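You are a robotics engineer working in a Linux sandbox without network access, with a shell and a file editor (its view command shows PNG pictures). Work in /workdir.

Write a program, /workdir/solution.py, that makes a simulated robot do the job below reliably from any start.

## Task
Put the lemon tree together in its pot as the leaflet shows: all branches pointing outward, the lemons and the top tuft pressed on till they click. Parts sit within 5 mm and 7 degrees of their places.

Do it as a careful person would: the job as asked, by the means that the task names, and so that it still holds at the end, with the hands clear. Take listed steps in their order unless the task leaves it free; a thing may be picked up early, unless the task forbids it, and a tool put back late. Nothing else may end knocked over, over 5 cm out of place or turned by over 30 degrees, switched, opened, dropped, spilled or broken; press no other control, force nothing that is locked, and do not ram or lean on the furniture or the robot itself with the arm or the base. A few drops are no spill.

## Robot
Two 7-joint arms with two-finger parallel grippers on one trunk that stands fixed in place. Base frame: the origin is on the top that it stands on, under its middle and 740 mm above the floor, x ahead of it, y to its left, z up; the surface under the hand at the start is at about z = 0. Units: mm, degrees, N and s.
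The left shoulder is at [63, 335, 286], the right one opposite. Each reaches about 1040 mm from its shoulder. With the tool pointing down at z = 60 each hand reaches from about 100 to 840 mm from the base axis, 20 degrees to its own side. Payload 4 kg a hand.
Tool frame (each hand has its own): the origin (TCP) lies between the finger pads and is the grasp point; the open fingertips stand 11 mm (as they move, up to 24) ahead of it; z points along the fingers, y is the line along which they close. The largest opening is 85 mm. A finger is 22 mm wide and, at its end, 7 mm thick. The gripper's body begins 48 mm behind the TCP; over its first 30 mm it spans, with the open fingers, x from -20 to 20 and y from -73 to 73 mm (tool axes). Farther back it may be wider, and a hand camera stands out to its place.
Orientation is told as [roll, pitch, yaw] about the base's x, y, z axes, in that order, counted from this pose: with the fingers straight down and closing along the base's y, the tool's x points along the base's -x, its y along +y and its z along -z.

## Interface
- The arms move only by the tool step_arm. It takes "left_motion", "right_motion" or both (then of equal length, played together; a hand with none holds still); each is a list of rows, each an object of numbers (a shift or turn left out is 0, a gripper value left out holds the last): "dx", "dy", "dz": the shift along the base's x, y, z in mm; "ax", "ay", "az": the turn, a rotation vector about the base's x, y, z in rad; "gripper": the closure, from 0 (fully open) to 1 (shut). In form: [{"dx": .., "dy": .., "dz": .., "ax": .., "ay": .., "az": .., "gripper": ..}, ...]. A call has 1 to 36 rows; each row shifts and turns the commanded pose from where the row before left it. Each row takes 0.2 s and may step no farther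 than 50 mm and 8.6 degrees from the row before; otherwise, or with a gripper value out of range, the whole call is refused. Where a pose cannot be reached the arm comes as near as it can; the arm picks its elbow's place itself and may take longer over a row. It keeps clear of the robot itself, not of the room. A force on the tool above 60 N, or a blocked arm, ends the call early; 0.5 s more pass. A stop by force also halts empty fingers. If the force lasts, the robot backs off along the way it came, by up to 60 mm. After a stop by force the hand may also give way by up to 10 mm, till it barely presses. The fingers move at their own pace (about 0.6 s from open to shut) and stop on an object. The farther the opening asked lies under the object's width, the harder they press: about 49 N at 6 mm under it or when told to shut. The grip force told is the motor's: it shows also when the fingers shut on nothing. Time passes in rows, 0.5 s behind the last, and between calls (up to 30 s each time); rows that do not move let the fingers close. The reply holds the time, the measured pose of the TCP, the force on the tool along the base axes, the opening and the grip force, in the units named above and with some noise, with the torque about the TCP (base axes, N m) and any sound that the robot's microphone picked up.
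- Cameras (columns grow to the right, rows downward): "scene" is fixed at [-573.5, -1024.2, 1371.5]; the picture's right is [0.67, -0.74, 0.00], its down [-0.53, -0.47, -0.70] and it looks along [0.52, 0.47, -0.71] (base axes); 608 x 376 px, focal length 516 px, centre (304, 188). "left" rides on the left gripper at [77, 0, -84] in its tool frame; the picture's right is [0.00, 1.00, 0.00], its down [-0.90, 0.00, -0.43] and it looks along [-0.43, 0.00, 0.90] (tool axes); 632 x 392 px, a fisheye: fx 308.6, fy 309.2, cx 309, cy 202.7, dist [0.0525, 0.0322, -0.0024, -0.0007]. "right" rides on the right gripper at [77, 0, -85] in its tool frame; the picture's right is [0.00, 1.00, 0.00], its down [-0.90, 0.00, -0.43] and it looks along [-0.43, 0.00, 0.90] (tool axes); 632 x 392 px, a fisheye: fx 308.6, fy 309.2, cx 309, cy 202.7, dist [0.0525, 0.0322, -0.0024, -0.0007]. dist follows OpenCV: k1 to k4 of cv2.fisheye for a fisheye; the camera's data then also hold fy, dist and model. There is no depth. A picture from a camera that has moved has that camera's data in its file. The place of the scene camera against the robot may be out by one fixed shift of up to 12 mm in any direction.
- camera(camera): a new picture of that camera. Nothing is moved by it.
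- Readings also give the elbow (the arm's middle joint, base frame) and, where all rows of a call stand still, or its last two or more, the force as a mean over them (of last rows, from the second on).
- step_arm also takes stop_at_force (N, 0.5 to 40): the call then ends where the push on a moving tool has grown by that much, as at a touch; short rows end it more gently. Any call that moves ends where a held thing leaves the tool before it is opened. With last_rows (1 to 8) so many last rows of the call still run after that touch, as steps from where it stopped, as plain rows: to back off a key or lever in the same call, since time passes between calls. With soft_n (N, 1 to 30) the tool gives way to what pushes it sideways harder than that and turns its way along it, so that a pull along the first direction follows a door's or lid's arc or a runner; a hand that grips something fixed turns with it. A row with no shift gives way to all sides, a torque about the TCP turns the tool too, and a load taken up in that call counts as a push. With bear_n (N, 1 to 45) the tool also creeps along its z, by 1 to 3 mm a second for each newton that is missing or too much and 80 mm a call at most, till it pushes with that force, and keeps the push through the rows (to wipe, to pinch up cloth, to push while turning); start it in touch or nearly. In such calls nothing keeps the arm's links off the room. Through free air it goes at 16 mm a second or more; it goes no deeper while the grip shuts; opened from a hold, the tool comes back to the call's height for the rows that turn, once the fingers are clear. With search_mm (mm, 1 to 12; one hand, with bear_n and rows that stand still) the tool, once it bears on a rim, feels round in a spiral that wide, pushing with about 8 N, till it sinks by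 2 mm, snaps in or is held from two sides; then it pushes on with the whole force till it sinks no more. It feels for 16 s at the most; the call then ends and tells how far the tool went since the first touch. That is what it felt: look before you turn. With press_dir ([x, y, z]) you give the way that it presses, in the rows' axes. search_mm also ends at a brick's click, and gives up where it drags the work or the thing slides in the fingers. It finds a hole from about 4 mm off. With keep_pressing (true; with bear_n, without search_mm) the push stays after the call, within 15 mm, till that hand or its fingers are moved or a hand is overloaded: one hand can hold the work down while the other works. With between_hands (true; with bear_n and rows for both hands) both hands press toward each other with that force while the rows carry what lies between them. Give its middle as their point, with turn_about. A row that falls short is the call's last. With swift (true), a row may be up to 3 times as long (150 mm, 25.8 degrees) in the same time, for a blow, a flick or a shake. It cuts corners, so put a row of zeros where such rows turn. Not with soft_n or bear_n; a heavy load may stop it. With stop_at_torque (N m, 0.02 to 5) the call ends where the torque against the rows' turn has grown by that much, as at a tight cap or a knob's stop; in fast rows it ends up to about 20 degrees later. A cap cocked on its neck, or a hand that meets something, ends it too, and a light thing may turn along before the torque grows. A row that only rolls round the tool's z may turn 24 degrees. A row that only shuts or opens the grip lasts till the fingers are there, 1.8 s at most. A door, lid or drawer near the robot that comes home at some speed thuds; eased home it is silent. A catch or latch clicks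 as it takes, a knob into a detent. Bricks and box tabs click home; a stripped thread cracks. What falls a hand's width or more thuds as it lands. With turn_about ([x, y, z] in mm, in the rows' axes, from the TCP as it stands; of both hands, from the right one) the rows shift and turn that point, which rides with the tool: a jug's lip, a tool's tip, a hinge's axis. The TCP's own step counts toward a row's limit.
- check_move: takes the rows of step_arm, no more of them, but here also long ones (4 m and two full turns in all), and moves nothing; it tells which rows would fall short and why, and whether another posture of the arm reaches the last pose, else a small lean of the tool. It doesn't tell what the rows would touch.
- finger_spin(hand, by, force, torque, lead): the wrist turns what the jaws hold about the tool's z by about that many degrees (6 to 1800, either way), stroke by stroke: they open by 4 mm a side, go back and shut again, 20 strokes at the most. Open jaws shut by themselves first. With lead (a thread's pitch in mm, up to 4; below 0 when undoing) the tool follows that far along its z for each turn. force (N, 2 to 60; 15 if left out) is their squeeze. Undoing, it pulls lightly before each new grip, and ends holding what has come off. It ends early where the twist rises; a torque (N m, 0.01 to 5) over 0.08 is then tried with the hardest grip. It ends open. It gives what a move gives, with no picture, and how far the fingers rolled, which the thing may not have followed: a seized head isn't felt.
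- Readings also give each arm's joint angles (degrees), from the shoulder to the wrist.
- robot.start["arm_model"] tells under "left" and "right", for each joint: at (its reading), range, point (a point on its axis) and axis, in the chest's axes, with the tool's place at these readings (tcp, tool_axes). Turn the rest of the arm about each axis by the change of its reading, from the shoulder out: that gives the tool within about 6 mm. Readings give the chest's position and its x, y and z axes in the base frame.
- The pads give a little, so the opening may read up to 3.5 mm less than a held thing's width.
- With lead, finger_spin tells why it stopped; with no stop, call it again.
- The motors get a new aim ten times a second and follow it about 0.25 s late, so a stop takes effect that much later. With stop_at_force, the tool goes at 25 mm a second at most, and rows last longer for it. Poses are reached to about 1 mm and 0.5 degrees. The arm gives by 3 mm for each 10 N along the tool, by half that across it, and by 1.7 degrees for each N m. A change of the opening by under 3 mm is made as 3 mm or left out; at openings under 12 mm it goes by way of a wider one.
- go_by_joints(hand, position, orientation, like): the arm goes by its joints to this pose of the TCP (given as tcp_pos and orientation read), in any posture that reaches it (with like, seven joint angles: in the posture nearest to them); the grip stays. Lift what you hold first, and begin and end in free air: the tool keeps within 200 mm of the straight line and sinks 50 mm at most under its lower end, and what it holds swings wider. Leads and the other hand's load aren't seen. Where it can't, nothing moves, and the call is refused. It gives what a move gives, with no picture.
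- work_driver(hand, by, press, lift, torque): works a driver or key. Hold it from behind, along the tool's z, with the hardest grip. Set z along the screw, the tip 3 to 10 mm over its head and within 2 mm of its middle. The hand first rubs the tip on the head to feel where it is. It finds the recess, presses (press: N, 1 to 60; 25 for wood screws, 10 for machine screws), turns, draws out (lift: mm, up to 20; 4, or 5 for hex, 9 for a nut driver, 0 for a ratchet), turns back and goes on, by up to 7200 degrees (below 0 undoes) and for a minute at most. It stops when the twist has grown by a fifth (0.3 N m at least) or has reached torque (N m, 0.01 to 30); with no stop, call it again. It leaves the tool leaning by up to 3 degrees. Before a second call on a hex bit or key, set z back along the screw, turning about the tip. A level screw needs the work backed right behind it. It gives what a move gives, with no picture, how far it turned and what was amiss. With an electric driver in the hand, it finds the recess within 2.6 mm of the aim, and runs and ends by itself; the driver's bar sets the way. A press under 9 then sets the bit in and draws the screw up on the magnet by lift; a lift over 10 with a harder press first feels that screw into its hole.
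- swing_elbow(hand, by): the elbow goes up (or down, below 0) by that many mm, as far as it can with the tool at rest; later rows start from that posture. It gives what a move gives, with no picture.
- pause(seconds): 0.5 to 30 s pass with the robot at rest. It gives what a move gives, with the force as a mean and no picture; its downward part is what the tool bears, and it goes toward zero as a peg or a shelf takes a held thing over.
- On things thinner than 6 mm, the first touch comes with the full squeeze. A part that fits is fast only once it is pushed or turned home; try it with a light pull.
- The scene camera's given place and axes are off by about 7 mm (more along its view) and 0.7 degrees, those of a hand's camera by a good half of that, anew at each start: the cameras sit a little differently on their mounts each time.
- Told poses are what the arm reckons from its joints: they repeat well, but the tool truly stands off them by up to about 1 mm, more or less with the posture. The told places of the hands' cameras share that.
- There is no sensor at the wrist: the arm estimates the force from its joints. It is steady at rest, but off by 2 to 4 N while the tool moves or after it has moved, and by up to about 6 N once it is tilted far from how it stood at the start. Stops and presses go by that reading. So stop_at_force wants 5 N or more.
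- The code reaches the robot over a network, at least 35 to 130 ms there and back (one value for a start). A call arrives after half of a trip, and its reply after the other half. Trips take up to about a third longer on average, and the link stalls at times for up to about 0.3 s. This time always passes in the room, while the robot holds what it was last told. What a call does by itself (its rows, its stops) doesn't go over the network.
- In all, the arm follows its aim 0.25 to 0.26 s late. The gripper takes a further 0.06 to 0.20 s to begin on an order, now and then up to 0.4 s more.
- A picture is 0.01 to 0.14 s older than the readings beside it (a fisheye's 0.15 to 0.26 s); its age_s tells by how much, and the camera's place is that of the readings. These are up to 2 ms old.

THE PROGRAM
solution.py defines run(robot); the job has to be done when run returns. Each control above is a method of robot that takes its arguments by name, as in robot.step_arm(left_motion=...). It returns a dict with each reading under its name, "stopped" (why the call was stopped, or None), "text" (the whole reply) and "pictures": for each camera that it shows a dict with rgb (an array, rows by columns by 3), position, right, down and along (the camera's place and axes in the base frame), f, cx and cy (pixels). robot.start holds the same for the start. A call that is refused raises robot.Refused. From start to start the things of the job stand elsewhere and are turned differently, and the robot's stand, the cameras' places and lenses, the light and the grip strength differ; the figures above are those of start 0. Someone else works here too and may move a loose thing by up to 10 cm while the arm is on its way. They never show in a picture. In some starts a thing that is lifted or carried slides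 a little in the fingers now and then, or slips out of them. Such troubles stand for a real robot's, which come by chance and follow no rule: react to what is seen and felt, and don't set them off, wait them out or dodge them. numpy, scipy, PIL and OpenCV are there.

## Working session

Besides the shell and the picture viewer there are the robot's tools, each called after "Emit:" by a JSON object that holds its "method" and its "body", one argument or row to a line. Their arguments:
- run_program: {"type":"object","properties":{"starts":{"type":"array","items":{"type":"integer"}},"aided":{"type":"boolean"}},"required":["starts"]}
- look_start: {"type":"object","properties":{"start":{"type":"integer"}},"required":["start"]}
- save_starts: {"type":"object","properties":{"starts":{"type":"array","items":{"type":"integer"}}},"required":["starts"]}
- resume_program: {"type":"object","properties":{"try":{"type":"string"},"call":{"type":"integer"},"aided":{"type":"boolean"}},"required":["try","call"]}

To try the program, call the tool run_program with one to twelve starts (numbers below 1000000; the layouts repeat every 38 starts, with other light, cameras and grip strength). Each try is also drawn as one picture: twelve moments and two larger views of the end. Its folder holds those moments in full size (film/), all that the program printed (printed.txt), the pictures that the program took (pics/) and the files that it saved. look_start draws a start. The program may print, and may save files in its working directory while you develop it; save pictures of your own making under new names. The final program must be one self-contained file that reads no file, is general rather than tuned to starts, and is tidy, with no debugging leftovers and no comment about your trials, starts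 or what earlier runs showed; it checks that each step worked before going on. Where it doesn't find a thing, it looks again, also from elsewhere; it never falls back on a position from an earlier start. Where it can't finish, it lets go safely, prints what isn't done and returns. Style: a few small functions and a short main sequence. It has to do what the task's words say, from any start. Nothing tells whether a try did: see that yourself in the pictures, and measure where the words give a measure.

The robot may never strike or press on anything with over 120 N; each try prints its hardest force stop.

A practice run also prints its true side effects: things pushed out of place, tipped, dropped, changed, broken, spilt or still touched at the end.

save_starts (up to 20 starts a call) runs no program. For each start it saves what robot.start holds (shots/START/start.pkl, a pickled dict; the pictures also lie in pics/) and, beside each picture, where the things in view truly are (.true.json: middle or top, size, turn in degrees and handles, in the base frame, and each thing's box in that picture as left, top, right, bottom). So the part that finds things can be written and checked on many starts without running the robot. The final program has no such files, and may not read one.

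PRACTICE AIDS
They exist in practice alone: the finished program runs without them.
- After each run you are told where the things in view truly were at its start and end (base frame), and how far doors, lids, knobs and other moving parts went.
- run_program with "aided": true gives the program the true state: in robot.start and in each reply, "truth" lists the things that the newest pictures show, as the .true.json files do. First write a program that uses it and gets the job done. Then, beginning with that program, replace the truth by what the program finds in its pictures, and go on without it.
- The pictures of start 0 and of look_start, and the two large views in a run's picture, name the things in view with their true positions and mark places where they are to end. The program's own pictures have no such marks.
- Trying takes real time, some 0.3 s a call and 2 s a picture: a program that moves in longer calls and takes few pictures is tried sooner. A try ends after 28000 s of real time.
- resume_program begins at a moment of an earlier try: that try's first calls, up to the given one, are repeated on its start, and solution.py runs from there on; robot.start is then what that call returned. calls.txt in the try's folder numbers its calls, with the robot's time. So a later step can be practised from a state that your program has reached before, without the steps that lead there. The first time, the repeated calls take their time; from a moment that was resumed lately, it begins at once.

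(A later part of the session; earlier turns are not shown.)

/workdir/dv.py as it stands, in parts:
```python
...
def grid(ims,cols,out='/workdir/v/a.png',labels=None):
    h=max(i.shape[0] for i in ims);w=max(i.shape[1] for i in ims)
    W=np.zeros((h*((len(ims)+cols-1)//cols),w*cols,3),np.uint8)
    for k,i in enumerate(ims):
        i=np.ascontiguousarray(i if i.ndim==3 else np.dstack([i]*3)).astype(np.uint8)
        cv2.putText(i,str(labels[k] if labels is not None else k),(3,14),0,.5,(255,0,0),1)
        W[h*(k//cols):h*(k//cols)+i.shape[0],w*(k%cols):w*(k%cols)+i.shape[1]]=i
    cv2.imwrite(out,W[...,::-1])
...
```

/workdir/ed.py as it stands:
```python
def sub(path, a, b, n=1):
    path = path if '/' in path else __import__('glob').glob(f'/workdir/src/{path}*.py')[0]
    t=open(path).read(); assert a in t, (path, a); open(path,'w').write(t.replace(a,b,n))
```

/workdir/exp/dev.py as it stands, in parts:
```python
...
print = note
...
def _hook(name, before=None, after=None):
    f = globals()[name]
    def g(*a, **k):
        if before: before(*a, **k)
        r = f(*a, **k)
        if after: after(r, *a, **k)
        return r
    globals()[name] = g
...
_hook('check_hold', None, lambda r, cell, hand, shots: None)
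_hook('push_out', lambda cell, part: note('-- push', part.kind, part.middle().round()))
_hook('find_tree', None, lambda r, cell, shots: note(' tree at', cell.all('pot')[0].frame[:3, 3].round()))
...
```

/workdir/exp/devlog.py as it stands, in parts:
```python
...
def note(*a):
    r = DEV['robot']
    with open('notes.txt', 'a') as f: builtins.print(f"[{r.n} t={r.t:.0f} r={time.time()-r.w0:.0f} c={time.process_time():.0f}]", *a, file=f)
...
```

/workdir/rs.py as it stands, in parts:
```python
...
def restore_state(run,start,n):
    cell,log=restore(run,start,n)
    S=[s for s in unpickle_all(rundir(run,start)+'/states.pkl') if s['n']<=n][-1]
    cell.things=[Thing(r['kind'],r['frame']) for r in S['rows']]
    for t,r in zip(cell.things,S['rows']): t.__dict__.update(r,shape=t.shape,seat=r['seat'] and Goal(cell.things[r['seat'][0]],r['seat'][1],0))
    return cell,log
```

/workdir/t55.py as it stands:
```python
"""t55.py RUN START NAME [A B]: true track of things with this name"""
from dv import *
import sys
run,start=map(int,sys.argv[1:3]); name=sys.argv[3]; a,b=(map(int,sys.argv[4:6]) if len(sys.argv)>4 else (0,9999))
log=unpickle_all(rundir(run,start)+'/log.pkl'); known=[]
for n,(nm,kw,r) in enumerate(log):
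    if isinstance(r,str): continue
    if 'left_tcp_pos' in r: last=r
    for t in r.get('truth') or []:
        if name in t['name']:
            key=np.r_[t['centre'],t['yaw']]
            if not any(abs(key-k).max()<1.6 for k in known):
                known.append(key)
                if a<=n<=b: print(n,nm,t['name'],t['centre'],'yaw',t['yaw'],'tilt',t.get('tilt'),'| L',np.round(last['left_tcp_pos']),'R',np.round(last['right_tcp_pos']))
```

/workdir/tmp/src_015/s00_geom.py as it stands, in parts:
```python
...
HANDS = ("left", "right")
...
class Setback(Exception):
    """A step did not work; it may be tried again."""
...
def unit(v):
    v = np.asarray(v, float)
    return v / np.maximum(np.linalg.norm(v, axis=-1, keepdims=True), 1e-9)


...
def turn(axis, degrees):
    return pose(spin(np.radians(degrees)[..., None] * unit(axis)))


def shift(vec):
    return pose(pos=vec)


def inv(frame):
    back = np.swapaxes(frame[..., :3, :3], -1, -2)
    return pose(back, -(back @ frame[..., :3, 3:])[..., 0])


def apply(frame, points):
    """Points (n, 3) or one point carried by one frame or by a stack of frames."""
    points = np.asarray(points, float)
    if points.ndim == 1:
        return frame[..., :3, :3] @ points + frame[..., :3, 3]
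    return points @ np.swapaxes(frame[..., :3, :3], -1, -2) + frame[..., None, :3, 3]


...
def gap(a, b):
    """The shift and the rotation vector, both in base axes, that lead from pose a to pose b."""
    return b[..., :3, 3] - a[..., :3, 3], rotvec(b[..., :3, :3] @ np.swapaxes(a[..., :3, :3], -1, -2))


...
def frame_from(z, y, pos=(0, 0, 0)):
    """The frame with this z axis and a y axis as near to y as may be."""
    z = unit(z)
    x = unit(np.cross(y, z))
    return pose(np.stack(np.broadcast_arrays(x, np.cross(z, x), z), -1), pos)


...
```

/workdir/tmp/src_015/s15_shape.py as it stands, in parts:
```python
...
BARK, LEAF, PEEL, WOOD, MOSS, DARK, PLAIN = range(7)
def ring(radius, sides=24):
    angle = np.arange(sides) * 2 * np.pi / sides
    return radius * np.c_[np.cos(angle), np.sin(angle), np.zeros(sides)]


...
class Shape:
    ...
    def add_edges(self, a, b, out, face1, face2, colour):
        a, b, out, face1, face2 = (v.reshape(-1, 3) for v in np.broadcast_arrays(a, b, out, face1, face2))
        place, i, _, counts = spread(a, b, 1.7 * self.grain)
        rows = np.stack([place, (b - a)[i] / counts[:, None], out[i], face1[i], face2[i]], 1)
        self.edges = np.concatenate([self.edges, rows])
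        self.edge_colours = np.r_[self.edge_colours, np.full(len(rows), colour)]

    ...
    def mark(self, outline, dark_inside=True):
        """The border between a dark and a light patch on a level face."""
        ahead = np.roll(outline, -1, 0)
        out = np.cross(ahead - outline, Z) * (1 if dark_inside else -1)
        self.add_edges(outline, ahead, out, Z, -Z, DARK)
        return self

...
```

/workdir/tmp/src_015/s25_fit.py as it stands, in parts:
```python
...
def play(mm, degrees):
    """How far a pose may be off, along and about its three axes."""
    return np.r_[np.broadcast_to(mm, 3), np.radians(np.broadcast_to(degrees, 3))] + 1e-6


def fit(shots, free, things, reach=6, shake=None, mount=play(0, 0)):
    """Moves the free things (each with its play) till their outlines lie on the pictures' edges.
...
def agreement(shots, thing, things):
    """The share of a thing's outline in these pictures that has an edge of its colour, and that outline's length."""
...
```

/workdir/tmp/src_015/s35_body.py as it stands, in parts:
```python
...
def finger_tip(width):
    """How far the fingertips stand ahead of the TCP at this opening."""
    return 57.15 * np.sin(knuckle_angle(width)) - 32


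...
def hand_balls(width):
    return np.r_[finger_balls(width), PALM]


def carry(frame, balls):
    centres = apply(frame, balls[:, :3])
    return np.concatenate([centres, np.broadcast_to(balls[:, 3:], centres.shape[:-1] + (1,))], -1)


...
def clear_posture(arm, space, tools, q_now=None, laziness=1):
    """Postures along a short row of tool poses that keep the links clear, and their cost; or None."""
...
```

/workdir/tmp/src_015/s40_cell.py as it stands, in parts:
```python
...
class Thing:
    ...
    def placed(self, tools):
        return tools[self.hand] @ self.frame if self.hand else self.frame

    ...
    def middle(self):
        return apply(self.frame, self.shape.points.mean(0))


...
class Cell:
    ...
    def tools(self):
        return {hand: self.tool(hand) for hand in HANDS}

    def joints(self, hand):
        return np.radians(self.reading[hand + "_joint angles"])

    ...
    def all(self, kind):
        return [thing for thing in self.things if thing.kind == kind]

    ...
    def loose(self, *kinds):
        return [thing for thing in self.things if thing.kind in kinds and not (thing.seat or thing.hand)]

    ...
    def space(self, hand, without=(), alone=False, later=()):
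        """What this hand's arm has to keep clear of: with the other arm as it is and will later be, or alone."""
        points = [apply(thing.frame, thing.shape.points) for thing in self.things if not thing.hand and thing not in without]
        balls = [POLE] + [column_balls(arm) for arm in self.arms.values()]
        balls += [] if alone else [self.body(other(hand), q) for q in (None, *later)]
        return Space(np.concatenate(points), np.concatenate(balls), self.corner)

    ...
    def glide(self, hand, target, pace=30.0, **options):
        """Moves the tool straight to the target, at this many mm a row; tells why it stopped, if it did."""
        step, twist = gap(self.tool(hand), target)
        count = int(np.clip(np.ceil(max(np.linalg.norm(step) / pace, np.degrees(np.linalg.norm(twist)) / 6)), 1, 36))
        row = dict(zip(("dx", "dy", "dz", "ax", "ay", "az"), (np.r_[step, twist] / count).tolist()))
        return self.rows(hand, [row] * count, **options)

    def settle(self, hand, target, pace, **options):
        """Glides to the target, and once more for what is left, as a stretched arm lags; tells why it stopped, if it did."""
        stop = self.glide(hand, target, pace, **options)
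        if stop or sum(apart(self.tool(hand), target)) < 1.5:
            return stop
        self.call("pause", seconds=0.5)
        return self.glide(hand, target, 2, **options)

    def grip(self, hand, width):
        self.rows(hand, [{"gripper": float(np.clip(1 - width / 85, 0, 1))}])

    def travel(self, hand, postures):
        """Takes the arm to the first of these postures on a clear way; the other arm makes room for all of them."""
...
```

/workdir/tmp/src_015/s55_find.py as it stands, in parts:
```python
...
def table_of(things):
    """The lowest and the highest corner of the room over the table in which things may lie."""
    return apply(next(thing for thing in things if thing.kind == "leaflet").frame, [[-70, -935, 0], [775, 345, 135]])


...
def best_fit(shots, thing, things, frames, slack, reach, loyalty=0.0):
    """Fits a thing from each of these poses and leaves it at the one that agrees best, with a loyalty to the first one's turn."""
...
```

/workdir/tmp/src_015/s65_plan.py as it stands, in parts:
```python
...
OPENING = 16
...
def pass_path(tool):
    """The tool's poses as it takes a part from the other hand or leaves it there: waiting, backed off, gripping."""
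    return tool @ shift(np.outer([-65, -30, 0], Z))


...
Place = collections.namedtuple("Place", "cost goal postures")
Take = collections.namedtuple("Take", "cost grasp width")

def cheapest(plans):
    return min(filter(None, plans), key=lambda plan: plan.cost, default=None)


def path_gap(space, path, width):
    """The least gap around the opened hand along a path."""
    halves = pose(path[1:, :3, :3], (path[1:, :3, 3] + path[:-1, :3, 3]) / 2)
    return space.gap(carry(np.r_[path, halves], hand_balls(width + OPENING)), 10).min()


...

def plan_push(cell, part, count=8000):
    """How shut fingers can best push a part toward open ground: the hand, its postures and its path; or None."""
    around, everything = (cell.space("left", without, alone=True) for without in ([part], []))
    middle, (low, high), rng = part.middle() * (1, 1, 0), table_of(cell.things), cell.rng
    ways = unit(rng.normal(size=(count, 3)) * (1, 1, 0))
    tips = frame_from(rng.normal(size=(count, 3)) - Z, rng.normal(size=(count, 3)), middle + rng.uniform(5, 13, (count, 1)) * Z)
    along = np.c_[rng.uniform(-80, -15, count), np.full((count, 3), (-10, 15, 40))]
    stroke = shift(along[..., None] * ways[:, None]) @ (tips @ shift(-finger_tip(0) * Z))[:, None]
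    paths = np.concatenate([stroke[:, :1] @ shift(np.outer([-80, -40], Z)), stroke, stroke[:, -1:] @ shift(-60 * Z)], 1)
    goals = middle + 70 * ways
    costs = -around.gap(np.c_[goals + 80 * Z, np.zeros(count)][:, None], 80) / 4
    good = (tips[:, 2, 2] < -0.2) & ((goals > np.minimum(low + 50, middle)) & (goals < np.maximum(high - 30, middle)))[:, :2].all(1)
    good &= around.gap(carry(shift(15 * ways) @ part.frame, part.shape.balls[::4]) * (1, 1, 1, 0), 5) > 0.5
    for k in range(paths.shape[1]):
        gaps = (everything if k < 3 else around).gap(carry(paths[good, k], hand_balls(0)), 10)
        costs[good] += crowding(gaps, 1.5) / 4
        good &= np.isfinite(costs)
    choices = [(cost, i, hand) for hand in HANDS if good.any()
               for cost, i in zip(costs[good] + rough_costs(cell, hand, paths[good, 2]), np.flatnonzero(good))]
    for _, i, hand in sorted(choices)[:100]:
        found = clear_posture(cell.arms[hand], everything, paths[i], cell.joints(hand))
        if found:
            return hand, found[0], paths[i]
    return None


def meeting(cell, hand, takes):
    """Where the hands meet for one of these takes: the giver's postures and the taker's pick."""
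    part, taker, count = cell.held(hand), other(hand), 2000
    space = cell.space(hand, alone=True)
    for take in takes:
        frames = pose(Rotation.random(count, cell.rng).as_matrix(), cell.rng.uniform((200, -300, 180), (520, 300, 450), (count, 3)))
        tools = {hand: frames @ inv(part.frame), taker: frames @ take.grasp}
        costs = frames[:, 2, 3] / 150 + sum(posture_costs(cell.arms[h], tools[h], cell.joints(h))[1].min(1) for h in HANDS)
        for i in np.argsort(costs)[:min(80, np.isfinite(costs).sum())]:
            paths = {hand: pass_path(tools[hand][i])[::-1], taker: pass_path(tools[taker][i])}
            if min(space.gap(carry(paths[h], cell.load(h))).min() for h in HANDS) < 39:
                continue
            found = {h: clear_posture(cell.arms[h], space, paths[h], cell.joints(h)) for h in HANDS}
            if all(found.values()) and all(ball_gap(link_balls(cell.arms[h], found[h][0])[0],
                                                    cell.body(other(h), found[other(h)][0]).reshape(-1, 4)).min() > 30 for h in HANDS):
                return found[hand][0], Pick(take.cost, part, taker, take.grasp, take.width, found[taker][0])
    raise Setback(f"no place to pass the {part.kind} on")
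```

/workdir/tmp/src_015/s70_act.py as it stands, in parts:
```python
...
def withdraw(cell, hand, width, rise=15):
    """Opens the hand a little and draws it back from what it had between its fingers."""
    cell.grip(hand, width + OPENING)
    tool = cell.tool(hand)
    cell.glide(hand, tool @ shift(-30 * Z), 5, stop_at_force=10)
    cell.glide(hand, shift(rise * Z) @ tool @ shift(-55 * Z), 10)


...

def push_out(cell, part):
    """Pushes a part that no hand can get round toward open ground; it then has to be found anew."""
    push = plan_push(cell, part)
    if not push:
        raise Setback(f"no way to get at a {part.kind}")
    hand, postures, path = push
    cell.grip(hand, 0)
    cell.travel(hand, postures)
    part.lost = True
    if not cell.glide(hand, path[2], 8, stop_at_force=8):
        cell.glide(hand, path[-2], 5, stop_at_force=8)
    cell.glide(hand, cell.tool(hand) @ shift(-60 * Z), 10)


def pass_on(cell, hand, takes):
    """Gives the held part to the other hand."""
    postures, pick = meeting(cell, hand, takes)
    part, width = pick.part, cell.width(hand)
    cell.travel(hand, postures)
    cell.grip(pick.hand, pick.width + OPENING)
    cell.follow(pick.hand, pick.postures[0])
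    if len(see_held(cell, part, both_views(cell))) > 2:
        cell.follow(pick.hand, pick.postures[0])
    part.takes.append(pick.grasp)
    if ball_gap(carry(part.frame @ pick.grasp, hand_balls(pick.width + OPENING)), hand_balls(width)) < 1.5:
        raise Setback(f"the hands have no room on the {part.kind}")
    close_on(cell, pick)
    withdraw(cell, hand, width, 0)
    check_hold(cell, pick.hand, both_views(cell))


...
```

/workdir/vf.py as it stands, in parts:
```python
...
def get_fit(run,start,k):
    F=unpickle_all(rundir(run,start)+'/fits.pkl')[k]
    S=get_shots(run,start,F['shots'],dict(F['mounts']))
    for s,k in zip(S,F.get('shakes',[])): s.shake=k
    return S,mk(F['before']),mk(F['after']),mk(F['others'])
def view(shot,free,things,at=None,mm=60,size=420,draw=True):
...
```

```bash
cd /workdir && export OMP_NUM_THREADS=1 OPENBLAS_NUM_THREADS=1; cat > t65.py <<'E'
from vf import *
ims=[];labs=[]
for st,ks in ((79,(92,94,96)),(38,(99,))):
    for k in ks:
        S,b,a,o=get_fit(15,st,k)
        for s in S[-3:]: ims.append(view(s,a,o,mm=42,size=260,draw=False)); labs.append(f'{st} fit{k} n{s.n}')
grid(ims,6,labels=labs)
E
python3 t65.py
```

```text
(no output)
```

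View /workdir/v/a.png

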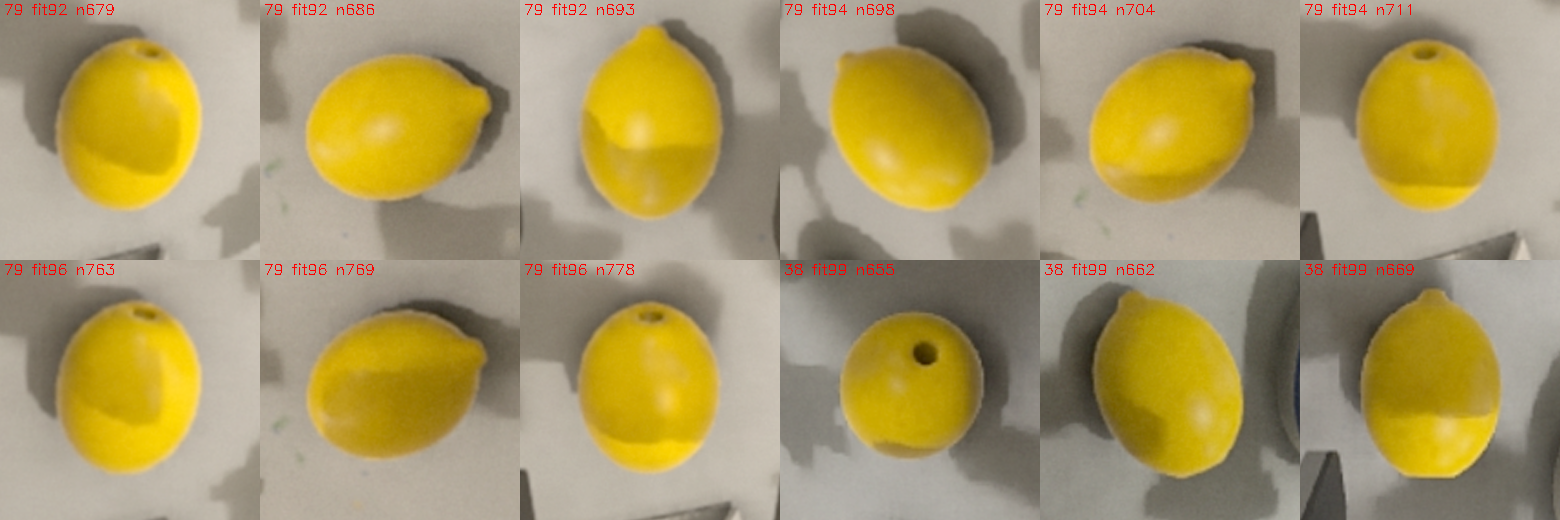

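```bash
cd /workdir && export OMP_NUM_THREADS=1 OPENBLAS_NUM_THREADS=1; cat > p.py <<'E'
from ed import sub
sub('s15','''    def mark(self, outline, dark_inside=True):''','''    def mark(self, outline, dark_inside=True, face=Z):''')
sub('s15','self.add_edges(outline, ahead, out, Z, -Z, DARK)','self.add_edges(outline, ahead, out, face, -face, DARK)')
sub('s30','''(61, 3.8), (62, 1)], PEEL)''','''(61, 3.8), (62, 1)], PEEL).mark(ring(3.3, 12), face=-Z)''')
E
PYTHONPATH=. python3 p.py; cat > t66.py <<'E'
from vf import *
np.set_printoptions(precision=1,suppress=True,linewidth=170)
FLIP=shift(57*Z)@turn(X,180)
ims=[];labs=[]
for st,ks in ((79,(91,92,93,94,95,96)),(38,(98,99))):
    for k in ks:
        S,b,a,o=get_fit(15,st,k); p=a[0]; f0=p.frame; out=[]
        tr=min([t for s in S for t in s.info['truth'] if t['name']=='imitation lemon'],key=lambda t:np.linalg.norm(t['centre']-p.middle()))
        for f in (f0,f0@FLIP):
            p.frame=f; fit(S,{p:play(5,12)},o+[p],6)
            out.append((round(agreement(S,p,o)[0],2),round(np.degrees(np.arccos(p.frame[2,2]))),(tr['centre']-apply(p.frame,[0,0,31.])).round(1)))
        print(st,k,out,tr['tilt'],tr['yaw'],np.degrees(np.arctan2(p.frame[1,2],p.frame[0,2])).round())
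        if k in (92,99):
            for s in S: ims.append(view(s,a,o,mm=42,size=260))
grid(ims,6)
E
python3 t66.py; awk -F'[][ ]' '$2>=405 && $2<=412 || $2>=596 && $2<=625' runs/015_start54/notes.txt | grep -v find_tree | cut -c1-190 | sed 's/ t=[0-9]* r=[0-9]* c=[0-9]*//'; python3 t55.py 15 54 lemon 384 630 | cut -c1-100 | grep "\[4[12]"
```

```text
79 91 [(np.float64(0.84), 94, array([ 1.5,  5.2, -0.7])), (np.float64(0.92), 86, array([-0.1,  0.2, -1. ]))] 86 -2.0 72.0
79 92 [(np.float64(0.83), 94, array([ 1.3,  5. , -1.1])), (np.float64(0.94), 86, array([-0.2,  0.1, -1.4]))] 86 -2.0 72.0
79 93 [(np.float64(0.73), 93, array([ 1.8,  4.3, -1. ])), (np.float64(0.87), 86, array([ 0.2, -0.4, -1.3]))] 86 -2.0 72.0
79 94 [(np.float64(0.81), 94, array([ 1.3,  5.3, -0.9])), (np.float64(0.9), 86, array([-0.3,  0.3, -1.3]))] 86 -2.0 72.0
79 95 [(np.float64(0.79), 91, array([ 1.9,  5.1, -0.3])), (np.float64(0.91), 87, array([ 0.3,  0.4, -0.5]))] 86 -2.0 72.0
79 96 [(np.float64(0.84), 94, array([ 1.6,  6. , -0.5])), (np.float64(0.91), 86, array([-0.,  1., -1.]))] 86 -2.0 73.0
38 98 [(np.float64(0.9), 69, array([ 5. , -1.8, -4.4])), (np.float64(0.99), 115, array([ 0.3, -0.3, -2.3]))] 115 105.0 -17.0
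38 99 [(np.float64(0.89), 69, array([ 4.8, -1.8, -4.6])), (np.float64(1.0), 115, array([ 0.1, -0.3, -2.5]))] 115 105.0 -17.0
[409]   fit65 follow_tree branch 0.9mm 1.8d ag=0.04/0.64/0.57
[409]  tree at [331. -36.  -0.]
[409]  unseen []
[409] == fetch lemon
[599]   fit94 follow_tree lemon 2.6mm 1.0d ag=0.65/0.95
[599]   fit95 relate lemon 2.8mm 0.0d ag=0.96/1.00 branch 1.4mm 1.7d ag=0.74/0.84
[599]  sits True [ 1.5  0.9 -0.1] 1.7d truth d=[-0.5  0.6 -0.4] tilt 2/4
[599] == fetch lemon
[610]   fit96 measure lemon 13.6mm 22.7d ag=0.23/0.42
[610] Trying again, as the lemon is not where it was.
[610] -- search near lemon [420. -49. 202.]
[624]   fit107 follow_tree lemon 1.0mm 1.5d ag=1.00/0.74/0.92
[624]  tree at [330. -37.  -0.]
[624]  unseen []
[624] == fetch lemon
[624] -- push lemon [250. -23. 153.]
[624] Trying again, as no way to get at a lemon.
[624] == fetch lemon
[624] -- push lemon [250. -23. 153.]
[624] Trying again, as no way to get at a lemon.
[624] -- search table
384 go_by_joints imitation lemon [416.0, -49.0, 259.0] yaw 107.0 tilt 1 | L [416. -48. 265.] R [ 286
385 step_arm imitation lemon [419.0, -49.0, 205.0] yaw 105.0 tilt 3 | L [416. -48. 265.] R [ 286. -4
455 step_arm imitation lemon [417.0, -52.0, 205.0] yaw 105.0 tilt 3 | L [ 316. -127.  207.] R [ 351.
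458 step_arm imitation lemon [418.0, -54.0, 205.0] yaw 105.0 tilt 3 | L [ 316. -131.  203.] R [ 351.
462 step_arm imitation lemon [418.0, -47.0, 205.0] yaw 105.0 tilt 3 | L [ 317. -123.  210.] R [ 351.
525 step_arm imitation lemon [420.0, -45.0, 205.0] yaw 105.0 tilt 3 | L [272. -12. 309.] R [346.  58
583 pause imitation lemon [417.0, -49.0, 206.0] yaw 105.0 tilt 2 | L [293.  57. 254.] R [242. -23. 2
587 step_arm imitation lemon [414.0, -48.0, 207.0] yaw 104.0 tilt 1 | L [293.  57. 254.] R [238. -20
590 step_arm imitation lemon [412.0, -48.0, 208.0] yaw 104.0 tilt 0 | L [293.  57. 255.] R [235. -19
```

```bash
cd /workdir && export OMP_NUM_THREADS=1 OPENBLAS_NUM_THREADS=1; cat > t67.py <<'E'
from vf import *
np.set_printoptions(precision=1,suppress=True,linewidth=170)
S,b,a,o=get_fit(15,54,96); p=b[0]; print(p.frame)
ims=[view(s,[p],o,mm=60,size=300) for s in S]
R=shift(28.5*Z)@np.r_[turn(X,[0,90,180,270]),turn(Y,[90,270])]@shift(-28.5*Z)
f0=p.frame
for f in f0@R:
    p.frame=f; fit(S,{p:play(5,20)},o+[p],8); print(round(agreement(S,p,o)[0],2),round(np.degrees(np.arccos(p.frame[2,2]))),p.middle())
best_fit(S,p,o+[p],f0@R,play(5,20),8)
ims+=[view(s,[p],o,mm=60,size=300) for s in S]
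grid(ims,4)
E
python3 t67.py
```

```text
[[ -0.4   0.4   0.8 401.8]
 [ -0.7   0.5  -0.5 -36.4]
 [ -0.6  -0.8   0.1 202.1]
 [  0.    0.    0.    1. ]]
0.43 58 [419.1 -47.8 201.4]
0.57 67 [417.1 -49.7 204.8]
0.31 104 [419.1 -50.  200.9]
0.8 174 [416.2 -50.  203.3]
0.45 153 [418.4 -47.8 201.6]
0.46 41 [420.3 -47.7 202.5]
```

View /workdir/v/a.png

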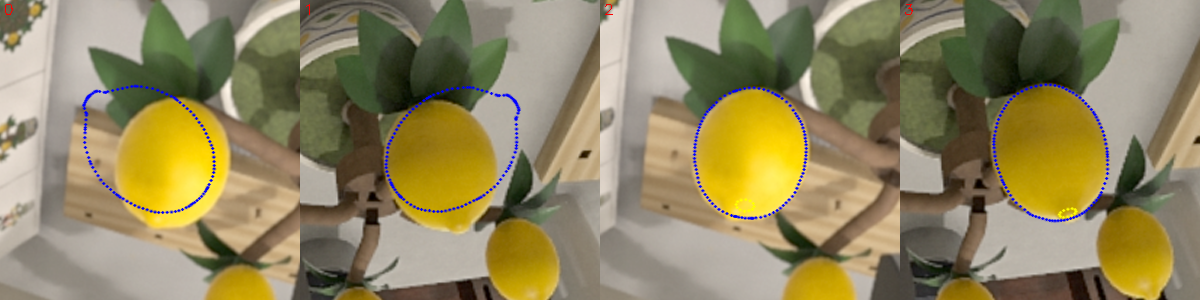

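```bash
cd /workdir && export OMP_NUM_THREADS=1 OPENBLAS_NUM_THREADS=1; awk -F'[][ ]' '$2>=935 && $2<=1012' runs/015_start40/notes.txt | grep -v find_tree | cut -c1-190 | sed 's/ t=[0-9]* r=[0-9]* c=[0-9]*//'; python3 t55.py 15 40 tuft 935 1140| cut -c1-150; cat > t62.py <<'E'
from rs import *
np.set_printoptions(precision=1,suppress=True,linewidth=170)
ims=[]
for start,n,kind in ((40,955,'tuft'),(40,984,'tuft'),(40,1010,'tuft'),(40,1061,'tuft')):
    cell,log=restore_state(15,start,n); part=(cell.loose(kind)or cell.all(kind))[0]; pot=cell.all('pot')[0]
    im=np.full((400,400,3),255,np.uint8); c=pot.frame[:2,3]; f=lambda p:((c-p[:,:2])[:,::-1]*.55+200).astype(int)
    for t in cell.things+[part]:
        q=f(apply(t.placed(cell.tools()),t.shape.points)); k=((q>=0)&(q<400)).all(1)
        im[q[k,1],q[k,0]]=(0,0,255) if t is part else (0,150,0) if t.seat else (120,120,120)
    ims.append(im)
grid(ims,4)
E
python3 t62.py
```

```text
[935] !! DROP tuft [430. -56. 252.]
[938] Trying again, as the tuft slipped out.
[938] -- search near tuft [437. -46. 263.]
[955]  unseen []
[955] == fetch tuft
[962]   fit120 measure sprig 0.9mm 0.4d ag=0.98/0.83
[962]  inspected sprig [ 572. -156.   32.] truth d=[ 0.5  1.5 -0.4] tilt 20/20
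[969]   fit121 measure sprig 0.3mm 0.1d ag=0.97/0.83/0.97
[972]  held right cost 0.9 w 9.5->7.6 tool tilt 2 skew 0 grip 40.0
[975]   fit122 in hand 1.2mm 0.8d ag=0.94 0.94
[975] -- put down right
[984] == fetch tuft
[984] -- push tuft [547. -35.  25.]
[990] -- search near tuft [547. -35.  25.]
[1010]  unseen []
[1010] == fetch tuft
[1010] -- push tuft [585.   4.  12.]
935 go_by_joints leaf tuft [437.0, -42.0, 259.0] yaw -74.0 tilt 14 | L [430. -56. 252.] R [ 519. -134.  196.]
936 step_arm leaf tuft [546.0, -36.0, 32.0] yaw 160.0 tilt 110 | L [430. -56. 252.] R [ 519. -134.  196.]
937 pause leaf tuft [546.0, -36.0, 31.0] yaw 140.0 tilt 111 | L [430. -56. 252.] R [ 519. -134.  196.]
989 step_arm leaf tuft [582.0, 4.0, 17.0] yaw -1.0 tilt 85 | L [280. 418. 440.] R [576. -22.  32.]
1014 step_arm leaf tuft [592.0, 30.0, 17.0] yaw 17.0 tilt 85 | L [646. 121. 275.] R [625.   3.  31.]
1041 step_arm leaf tuft [604.0, 51.0, 17.0] yaw 20.0 tilt 85 | L [281. 418. 439.] R [608.  23.  30.]
1066 step_arm leaf tuft [625.0, 80.0, 17.0] yaw 21.0 tilt 85 | L [281. 419. 440.] R [637.  53.  28.]
1093 step_arm leaf tuft [634.0, 120.0, 17.0] yaw 25.0 tilt 85 | L [651.  81. 238.] R [648.  94.  29.]
1121 step_arm leaf tuft [623.0, 162.0, 17.0] yaw -1.0 tilt 84 | L [632. 179. 192.] R [650. 143.  28.]
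1122 step_arm leaf tuft [625.0, 161.0, 17.0] yaw 42.0 tilt 85 | L [632. 179. 192.] R [655. 100.  70.]
```

View /workdir/v/a.png

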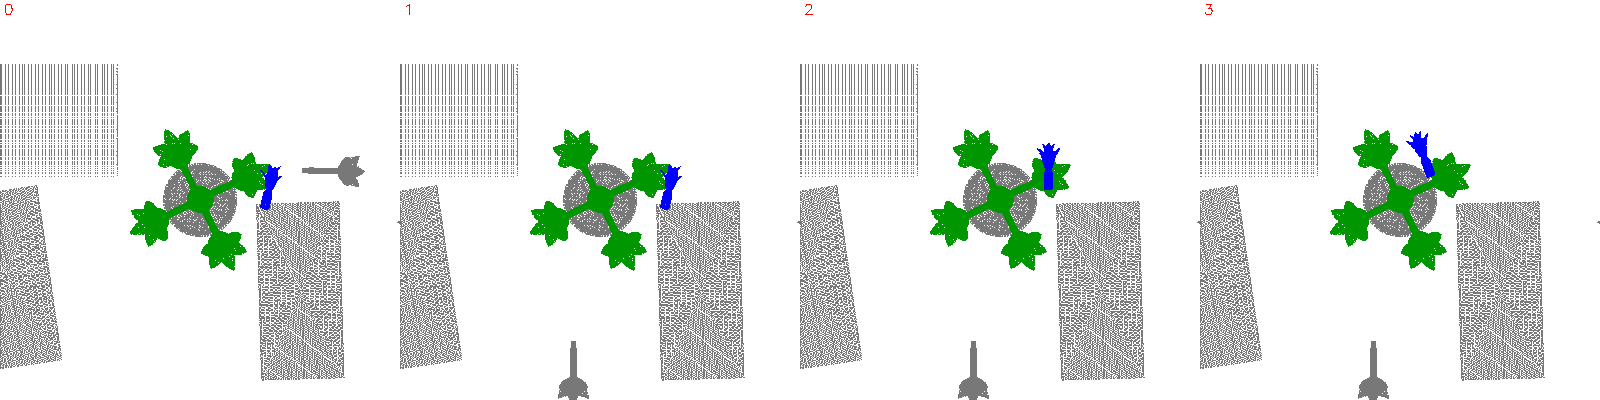

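```bash
cd /workdir && export OMP_NUM_THREADS=1 OPENBLAS_NUM_THREADS=1; cat > p.py <<'E'
from ed import sub
t=open('src/s65_plan.py').read()
a=t.index('def plan_push'); b=t.index('def meeting')
t=t[:a]+'''def pinch(points, near):
    """The tool's pose and opening that pinch these points 8 mm deep near this pose, if they will not squirt away; or None."""
    x, y, z = apply(inv(near), points).T
    inner, outer = (y[(abs(x) < 8 + more) & (z < 4 + more) & (z > -28)] for more in (0, 7))
    width = np.ptp(outer)
    if 5 < width < 85 - OPENING and width < np.ptp(inner) + 2.5:
        return near @ shift([0, outer.min() + width / 2, 8 - finger_tip(width)]), width
    return None


def plan_drag(cell, part, count=12000):
    """A way to pinch a part anywhere and draw it toward open ground: hand, postures, path and opening; or None."""
    around, everything = (cell.space("left", without, alone=True) for without in ([part], []))
    points, rng = apply(part.frame, part.shape.points), cell.rng
    nears = frame_from(rng.normal(size=(count, 3)) - Z, rng.normal(size=(count, 3)), rng.choice(points, count))
    ways = unit((0.5 * rng.normal(size=(count, 3)) - nears[:, :3, 2]) * (1, 1, 0))
    goals, (low, high) = points.mean(0) * (1, 1, 0) + 100 * ways, table_of(cell.things)
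    room = around.gap(np.c_[goals + 100 * Z, np.zeros(count)][:, None], 100)
    usable = np.flatnonzero((nears[:, 2, 2] < -0.15) & ((goals > low + 50) & (goals < high - 30))[:, :2].all(1))
    for i in sorted(usable, key=lambda i: nears[i, 2, 2] - room[i] / 30):
        tool, width = pinch(points, nears[i]) or (None, 0)
        if width and everything.gap(carry(tool, hand_balls(width + OPENING)), 5) > 1:
            moves = shift(np.outer([20, 45, 70, 100], ways[i]) + 6 * Z)
            path = np.r_[pass_path(tool), moves @ tool, pass_path(moves[-1] @ tool)[:1]]
            if min(path_gap(everything, path[:3], width), path_gap(around, path[2:], width),
                   around.gap(carry(moves @ part.frame, part.shape.balls), 5).min()) > 0.5:
                found = {hand: clear_posture(cell.arms[hand], everything, path, cell.joints(hand)) for hand in HANDS}
                for hand in sorted(filter(found.get, HANDS), key=lambda hand: found[hand][1]):
                    return hand, found[hand][0], path, width
    return None


'''+t[b:]
open('src/s65_plan.py','w').write(t)
t=open('src/s70_act.py').read()
a=t.index('def push_out'); b=t.index('def pass_on')
t=t[:a]+'''def drag_out(cell, part):
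    """Draws a part that cannot be picked up toward open ground; it then has to be found anew."""
    drag = plan_drag(cell, part)
    if not drag:
        raise Setback(f"no way to get at a {part.kind}")
    hand, postures, path, width = drag
    cell.grip(hand, width + OPENING)
    cell.travel(hand, postures)
    part.lost = True
    if not cell.settle(hand, path[2], 5, stop_at_force=8):
        cell.grip(hand, width - 6)
        cell.glide(hand, path[3], 5, stop_at_force=12) or cell.glide(hand, path[-2], 5, stop_at_force=12)
    withdraw(cell, hand, width, 0)


'''+t[b:]
open('src/s70_act.py','w').write(t)
sub('s90','push_out(','drag_out(')
sub('exp/dev.py',"_hook('push_out', lambda cell, part: note('-- push'","_hook('drag_out', lambda cell, part: note('-- drag'")
E
PYTHONPATH=. python3 p.py; cat > t62.py <<'E'
from rs import *
np.set_printoptions(precision=1,suppress=True,linewidth=170)
ims=[]
for run,start,n,kind in ((14,38,589,'lemon'),(14,79,645,'lemon'),(14,45,1083,'sprig'),(14,40,881,'tuft'),(15,40,984,'tuft'),(15,40,1010,'tuft'),(15,40,1061,'tuft'),(15,38,1318,'sprig')):
    cell,log=restore_state(run,start,n); part=cell.loose(kind)[0]; pot=cell.all('pot')[0]
    t0=time.time(); r=plan_drag(cell,part)
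    print(start,kind,part.middle(),'pot',pot.frame[:3,3],r and (r[0],round(r[3],1),r[2][2,:3,2],r[2][2,:3,3],r[2][-2,:3,3]),round(time.time()-t0,1),flush=True)
    im=np.full((380,380,3),255,np.uint8); c=pot.frame[:2,3]; f=lambda p:((c-p[:,:2])[:,::-1]*.6+190).astype(int)
    for k,col in ((2,(255,0,0)),(-2,(255,150,0))) if r else ():
        B=carry(r[2][k],hand_balls(r[3]+16))
        for b,p in zip(B,f(B[:,:3])): cv2.circle(im,tuple(map(int,p)),max(1,int(b[3]*.6)),col,1)
    for t in cell.things+[part]:
        q=f(apply(t.frame,t.shape.points)); k=((q>=0)&(q<380)).all(1)
        im[q[k,1],q[k,0]]=(0,0,255) if t is part else (0,150,0) if t.seat else (120,120,120)
    ims.append(im)
grid(ims,4)
E
python3 t62.py
```

```text
38 lemon [431.8 -74.7  22.7] pot [ 400.3 -151.6    0. ] ('right', np.float64(50.3), array([-0.2, -0.5, -0.9]), array([427.4, -82. ,  23.1]), array([511.2, -27.5,  29.1])) 0.4
79 lemon [409.7 109.7  23. ] pot [415.6   8.3  -0. ] ('left', np.float64(60.4), array([-0.2, -0.6, -0.8]), array([412.7, 111.4,  35.3]), array([509.6, 136.1,  41.3])) 2.8
45 sprig [425.7 215.6  31.4] pot [351.4 223.3   0.5] None 2.5
40 tuft [751.3 101.5  12.3] pot [590.1  77.1  -0.8] None 1.0
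40 tuft [547.  -34.9  25.1] pot [520.4  91.7  -0.5] ('right', np.float64(31.0), array([-0. ,  0.5, -0.9]), array([517.8, -34.9,  43. ]), array([ 527.5, -134.4,   49. ])) 0.4
40 tuft [585.    3.6  12.2] pot [520.4  91.7  -0.5] None 2.2
40 tuft [606.3  50.8  13.5] pot [520.4  91.7  -0.5] None 2.0
38 sprig [466.1  -5.   18.8] pot [ 399.6 -150.6    0. ] ('left', np.float64(39.5), array([ 0.3, -0.5, -0.8]), array([486.7, -11.2,  38.8]), array([560.5, -78.6,  44.8])) 1.3
```

View /workdir/v/a.png

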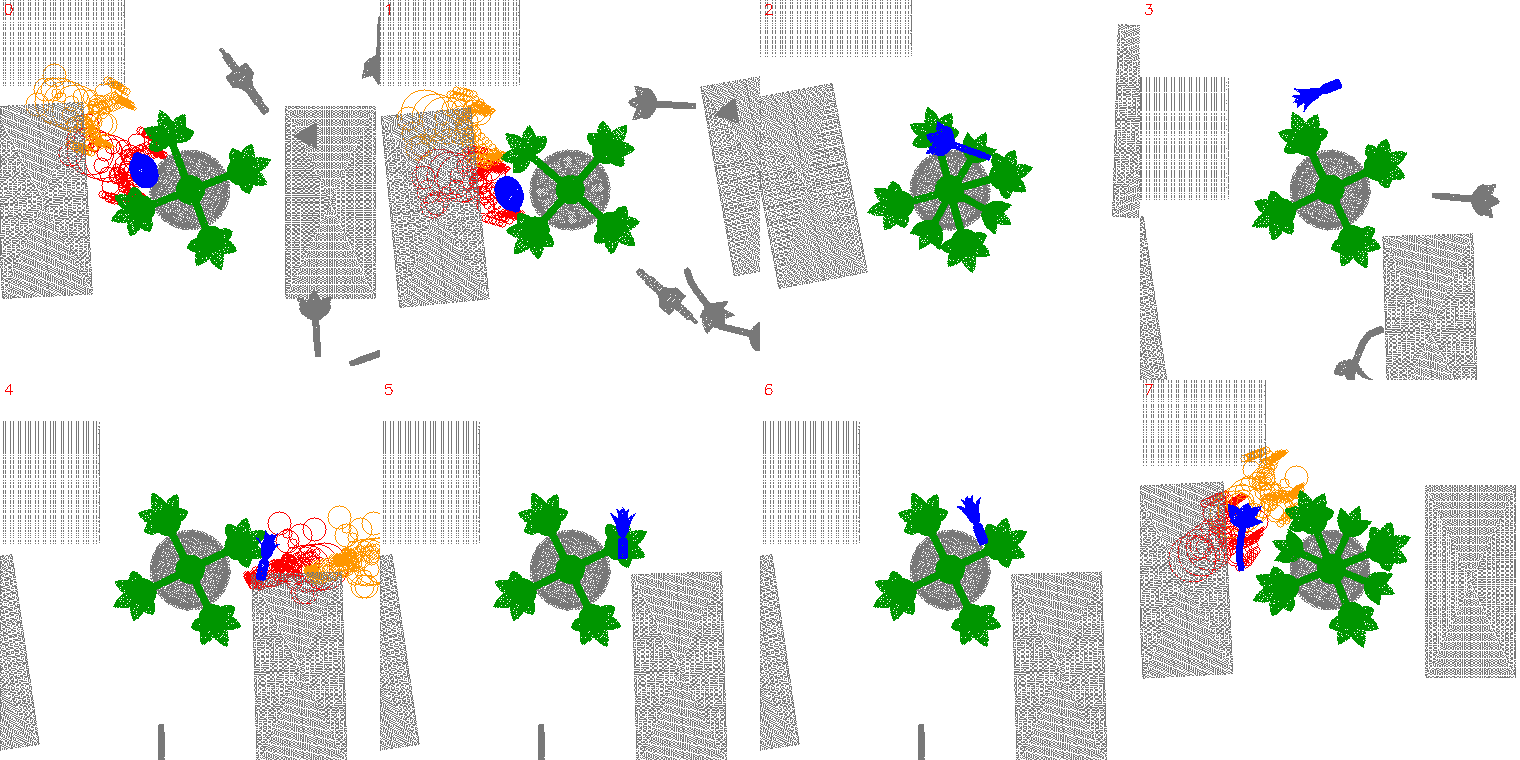

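```bash
cd /workdir && export OMP_NUM_THREADS=1 OPENBLAS_NUM_THREADS=1; cat > t63.py <<'E'
from rs import *
np.set_printoptions(precision=1,suppress=True,linewidth=170)
for run,start,n,kind in ((14,45,1083,'sprig'),(15,40,1010,'tuft'),(15,40,1061,'tuft')):
    cell,log=restore_state(run,start,n); part=cell.loose(kind)[0]; count=40000
    around, everything = (cell.space("left", without, alone=True) for without in ([part], []))
    points, rng = apply(part.frame, part.shape.points), cell.rng
    nears = frame_from(rng.normal(size=(count, 3)) - Z, rng.normal(size=(count, 3)), rng.choice(points, count))
    c=collections.Counter()
    for near in nears[nears[:,2,2]<-.15]:
        c['all']+=1; tool,width=pinch(points,near) or (None,0)
        if not width: continue
        c['pinch']+=1
        for op in (16,8):
            B=carry(tool,hand_balls(width+op))
            if (B[:,2]-B[:,3]).min()<-.5: continue
            c[op,'table']+=1
            if around.gap(B,5)<1: continue
            c[op,'around']+=1
            if everything.gap(B,5)<1: continue
            c[op,'self']+=1
            if path_gap(everything,pass_path(tool),width+op-16)<.5: continue
            c[op,'path']+=1
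            c[op,'posture']+=any(clear_posture(cell.arms[h],everything,pass_path(tool)) for h in HANDS)
    print(dict(c))
E
python3 t63.py
```

```text
{'all': 31677, 'pinch': 5035, (16, 'table'): 2640, (8, 'table'): 2676, (16, 'around'): 75, (16, 'self'): 75, (16, 'path'): 50, (16, 'posture'): 38, (8, 'around'): 82, (8, 'self'): 80, (8, 'path'): 50, (8, 'posture'): 40}
{'all': 31677, 'pinch': 4996, (8, 'table'): 214, (16, 'table'): 230, (16, 'around'): 14, (16, 'self'): 14, (8, 'around'): 12, (8, 'self'): 12, (16, 'path'): 5, (16, 'posture'): 3, (8, 'path'): 5, (8, 'posture'): 3}
{'all': 31677, 'pinch': 4879, (16, 'table'): 291, (16, 'around'): 10, (16, 'self'): 10, (8, 'table'): 284, (8, 'around'): 11, (8, 'self'): 11, (16, 'path'): 1, (16, 'posture'): 0, (8, 'path'): 1, (8, 'posture'): 0}
```

```bash
cd /workdir && export OMP_NUM_THREADS=1 OPENBLAS_NUM_THREADS=1; cat > p.py <<'E'
from ed import sub
t=open('src/s65_plan.py').read()
a=t.index('def pinch'); b=t.index('def meeting')
t=t[:a]+'''def pinches(points, space, rng, count=40000):
    """Yields tool poses and openings at which the fingers get round some of these points, and not askew."""
    along = rng.normal(size=(count, 3)) - Z
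    across = np.cross(along, Z) * rng.normal(size=(count, 1)) + 0.15 * rng.normal(size=(count, 3))
    for near in frame_from(along, across, np.maximum(rng.choice(points, count), (-1e4, -1e4, 12)))[along[:, 2] < 0]:
        x, y, z = apply(inv(near), points).T
        inner, outer = (y[(abs(x) < 8 + more) & (z < 2 + more) & (z > -28)] for more in (0, 5))
        if len(inner) > 12 and 5 < np.ptp(outer) < min(85 - OPENING, np.ptp(inner) + 3):
            width = np.ptp(outer)
            tool = near @ shift([0, outer.min() + width / 2, 6 - finger_tip(width)])
            if space.gap(carry(tool, hand_balls(width + OPENING)), 5) > 1 and path_gap(space, pass_path(tool), width) > 1:
                yield tool, width


def plan_drag(cell, part):
    """The best of some ways to pinch a part anywhere and draw it toward open ground; or None."""
    around, everything = (cell.space("left", without, alone=True) for without in ([part], []))
    low, high = table_of(cell.things)
    strokes, drags = [], []
    for way in ring(1):
        moves, end = shift(np.outer([20, 45, 70, 100], way) + 6 * Z), part.middle() * (1, 1, 0) + 100 * way + 100 * Z
        if (end > low + 50).all() and (end < high - 30).all() and around.gap(carry(moves @ part.frame, part.shape.balls)).min() > 0.5:
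            strokes.append((-around.gap(np.r_[end, 0][None], 100) / 10, moves))
    for tool, width in itertools.islice(pinches(apply(part.frame, part.shape.points), everything, cell.rng), 40):
        for cost, moves in sorted(strokes, key=lambda stroke: stroke[0]):
            path = np.r_[pass_path(tool), moves @ tool, pass_path(moves[-1] @ tool)[:1]]
            if path_gap(around, path[2:], width) > 1:
                found = {hand: clear_posture(cell.arms[hand], everything, path, cell.joints(hand)) for hand in HANDS}
                drags += [Drag(cost + found[hand][1], hand, width, path, found[hand][0]) for hand in HANDS if found[hand]]
                break
    return cheapest(drags)


'''+t[b:]
open('src/s65_plan.py','w').write(t)
sub('s65','Take = collections','Drag = collections.namedtuple("Drag", "cost hand width path postures")\nTake = collections')
sub('s70','hand, postures, path, width = drag','_, hand, width, path, postures = drag')
E
PYTHONPATH=. python3 p.py; sed -i 's/r=plan_drag(cell,part)$/r=plan_drag(cell,part); r=r and (r.hand,r.postures,r.path,r.width)/' t62.py; python3 t62.py
```

```text
38 lemon [431.8 -74.7  22.7] pot [ 400.3 -151.6    0. ] ('left', np.float64(50.1), array([-0.3, -0.4, -0.9]), array([435.5, -70.4,  39.2]), array([506.2,   0.3,  45.2])) 4.1
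79 lemon [409.7 109.7  23. ] pot [415.6   8.3  -0. ] ('left', np.float64(55.8), array([-0.1, -0.6, -0.8]), array([412.1, 118.6,  43. ]), array([508.7, 144.4,  49. ])) 2.8
45 sprig [425.7 215.6  31.4] pot [351.4 223.3   0.5] ('right', np.float64(12.2), array([-0.4,  0.6, -0.7]), array([418.1, 153.2,  40.1]), array([488.8,  82.5,  46.1])) 8.2
40 tuft [751.3 101.5  12.3] pot [590.1  77.1  -0.8] None 6.6
40 tuft [547.  -34.9  25.1] pot [520.4  91.7  -0.5] ('right', np.float64(22.2), array([-0.1,  0.6, -0.8]), array([571.7, -65.1,  29.2]), array([ 621.7, -151.7,   35.2])) 3.2
40 tuft [585.    3.6  12.2] pot [520.4  91.7  -0.5] ('right', np.float64(25.1), array([ 0.4,  0.7, -0.6]), array([607.3, -11.3,  37.4]), array([678. , -82. ,  43.4])) 7.9
40 tuft [606.3  50.8  13.5] pot [520.4  91.7  -0.5] None 8.8
38 sprig [466.1  -5.   18.8] pot [ 399.6 -150.6    0. ] ('left', np.float64(54.9), array([-0.5, -0.3, -0.8]), array([494.8, -11. ,  33.2]), array([398.2, -36.8,  39.2])) 2.8
```

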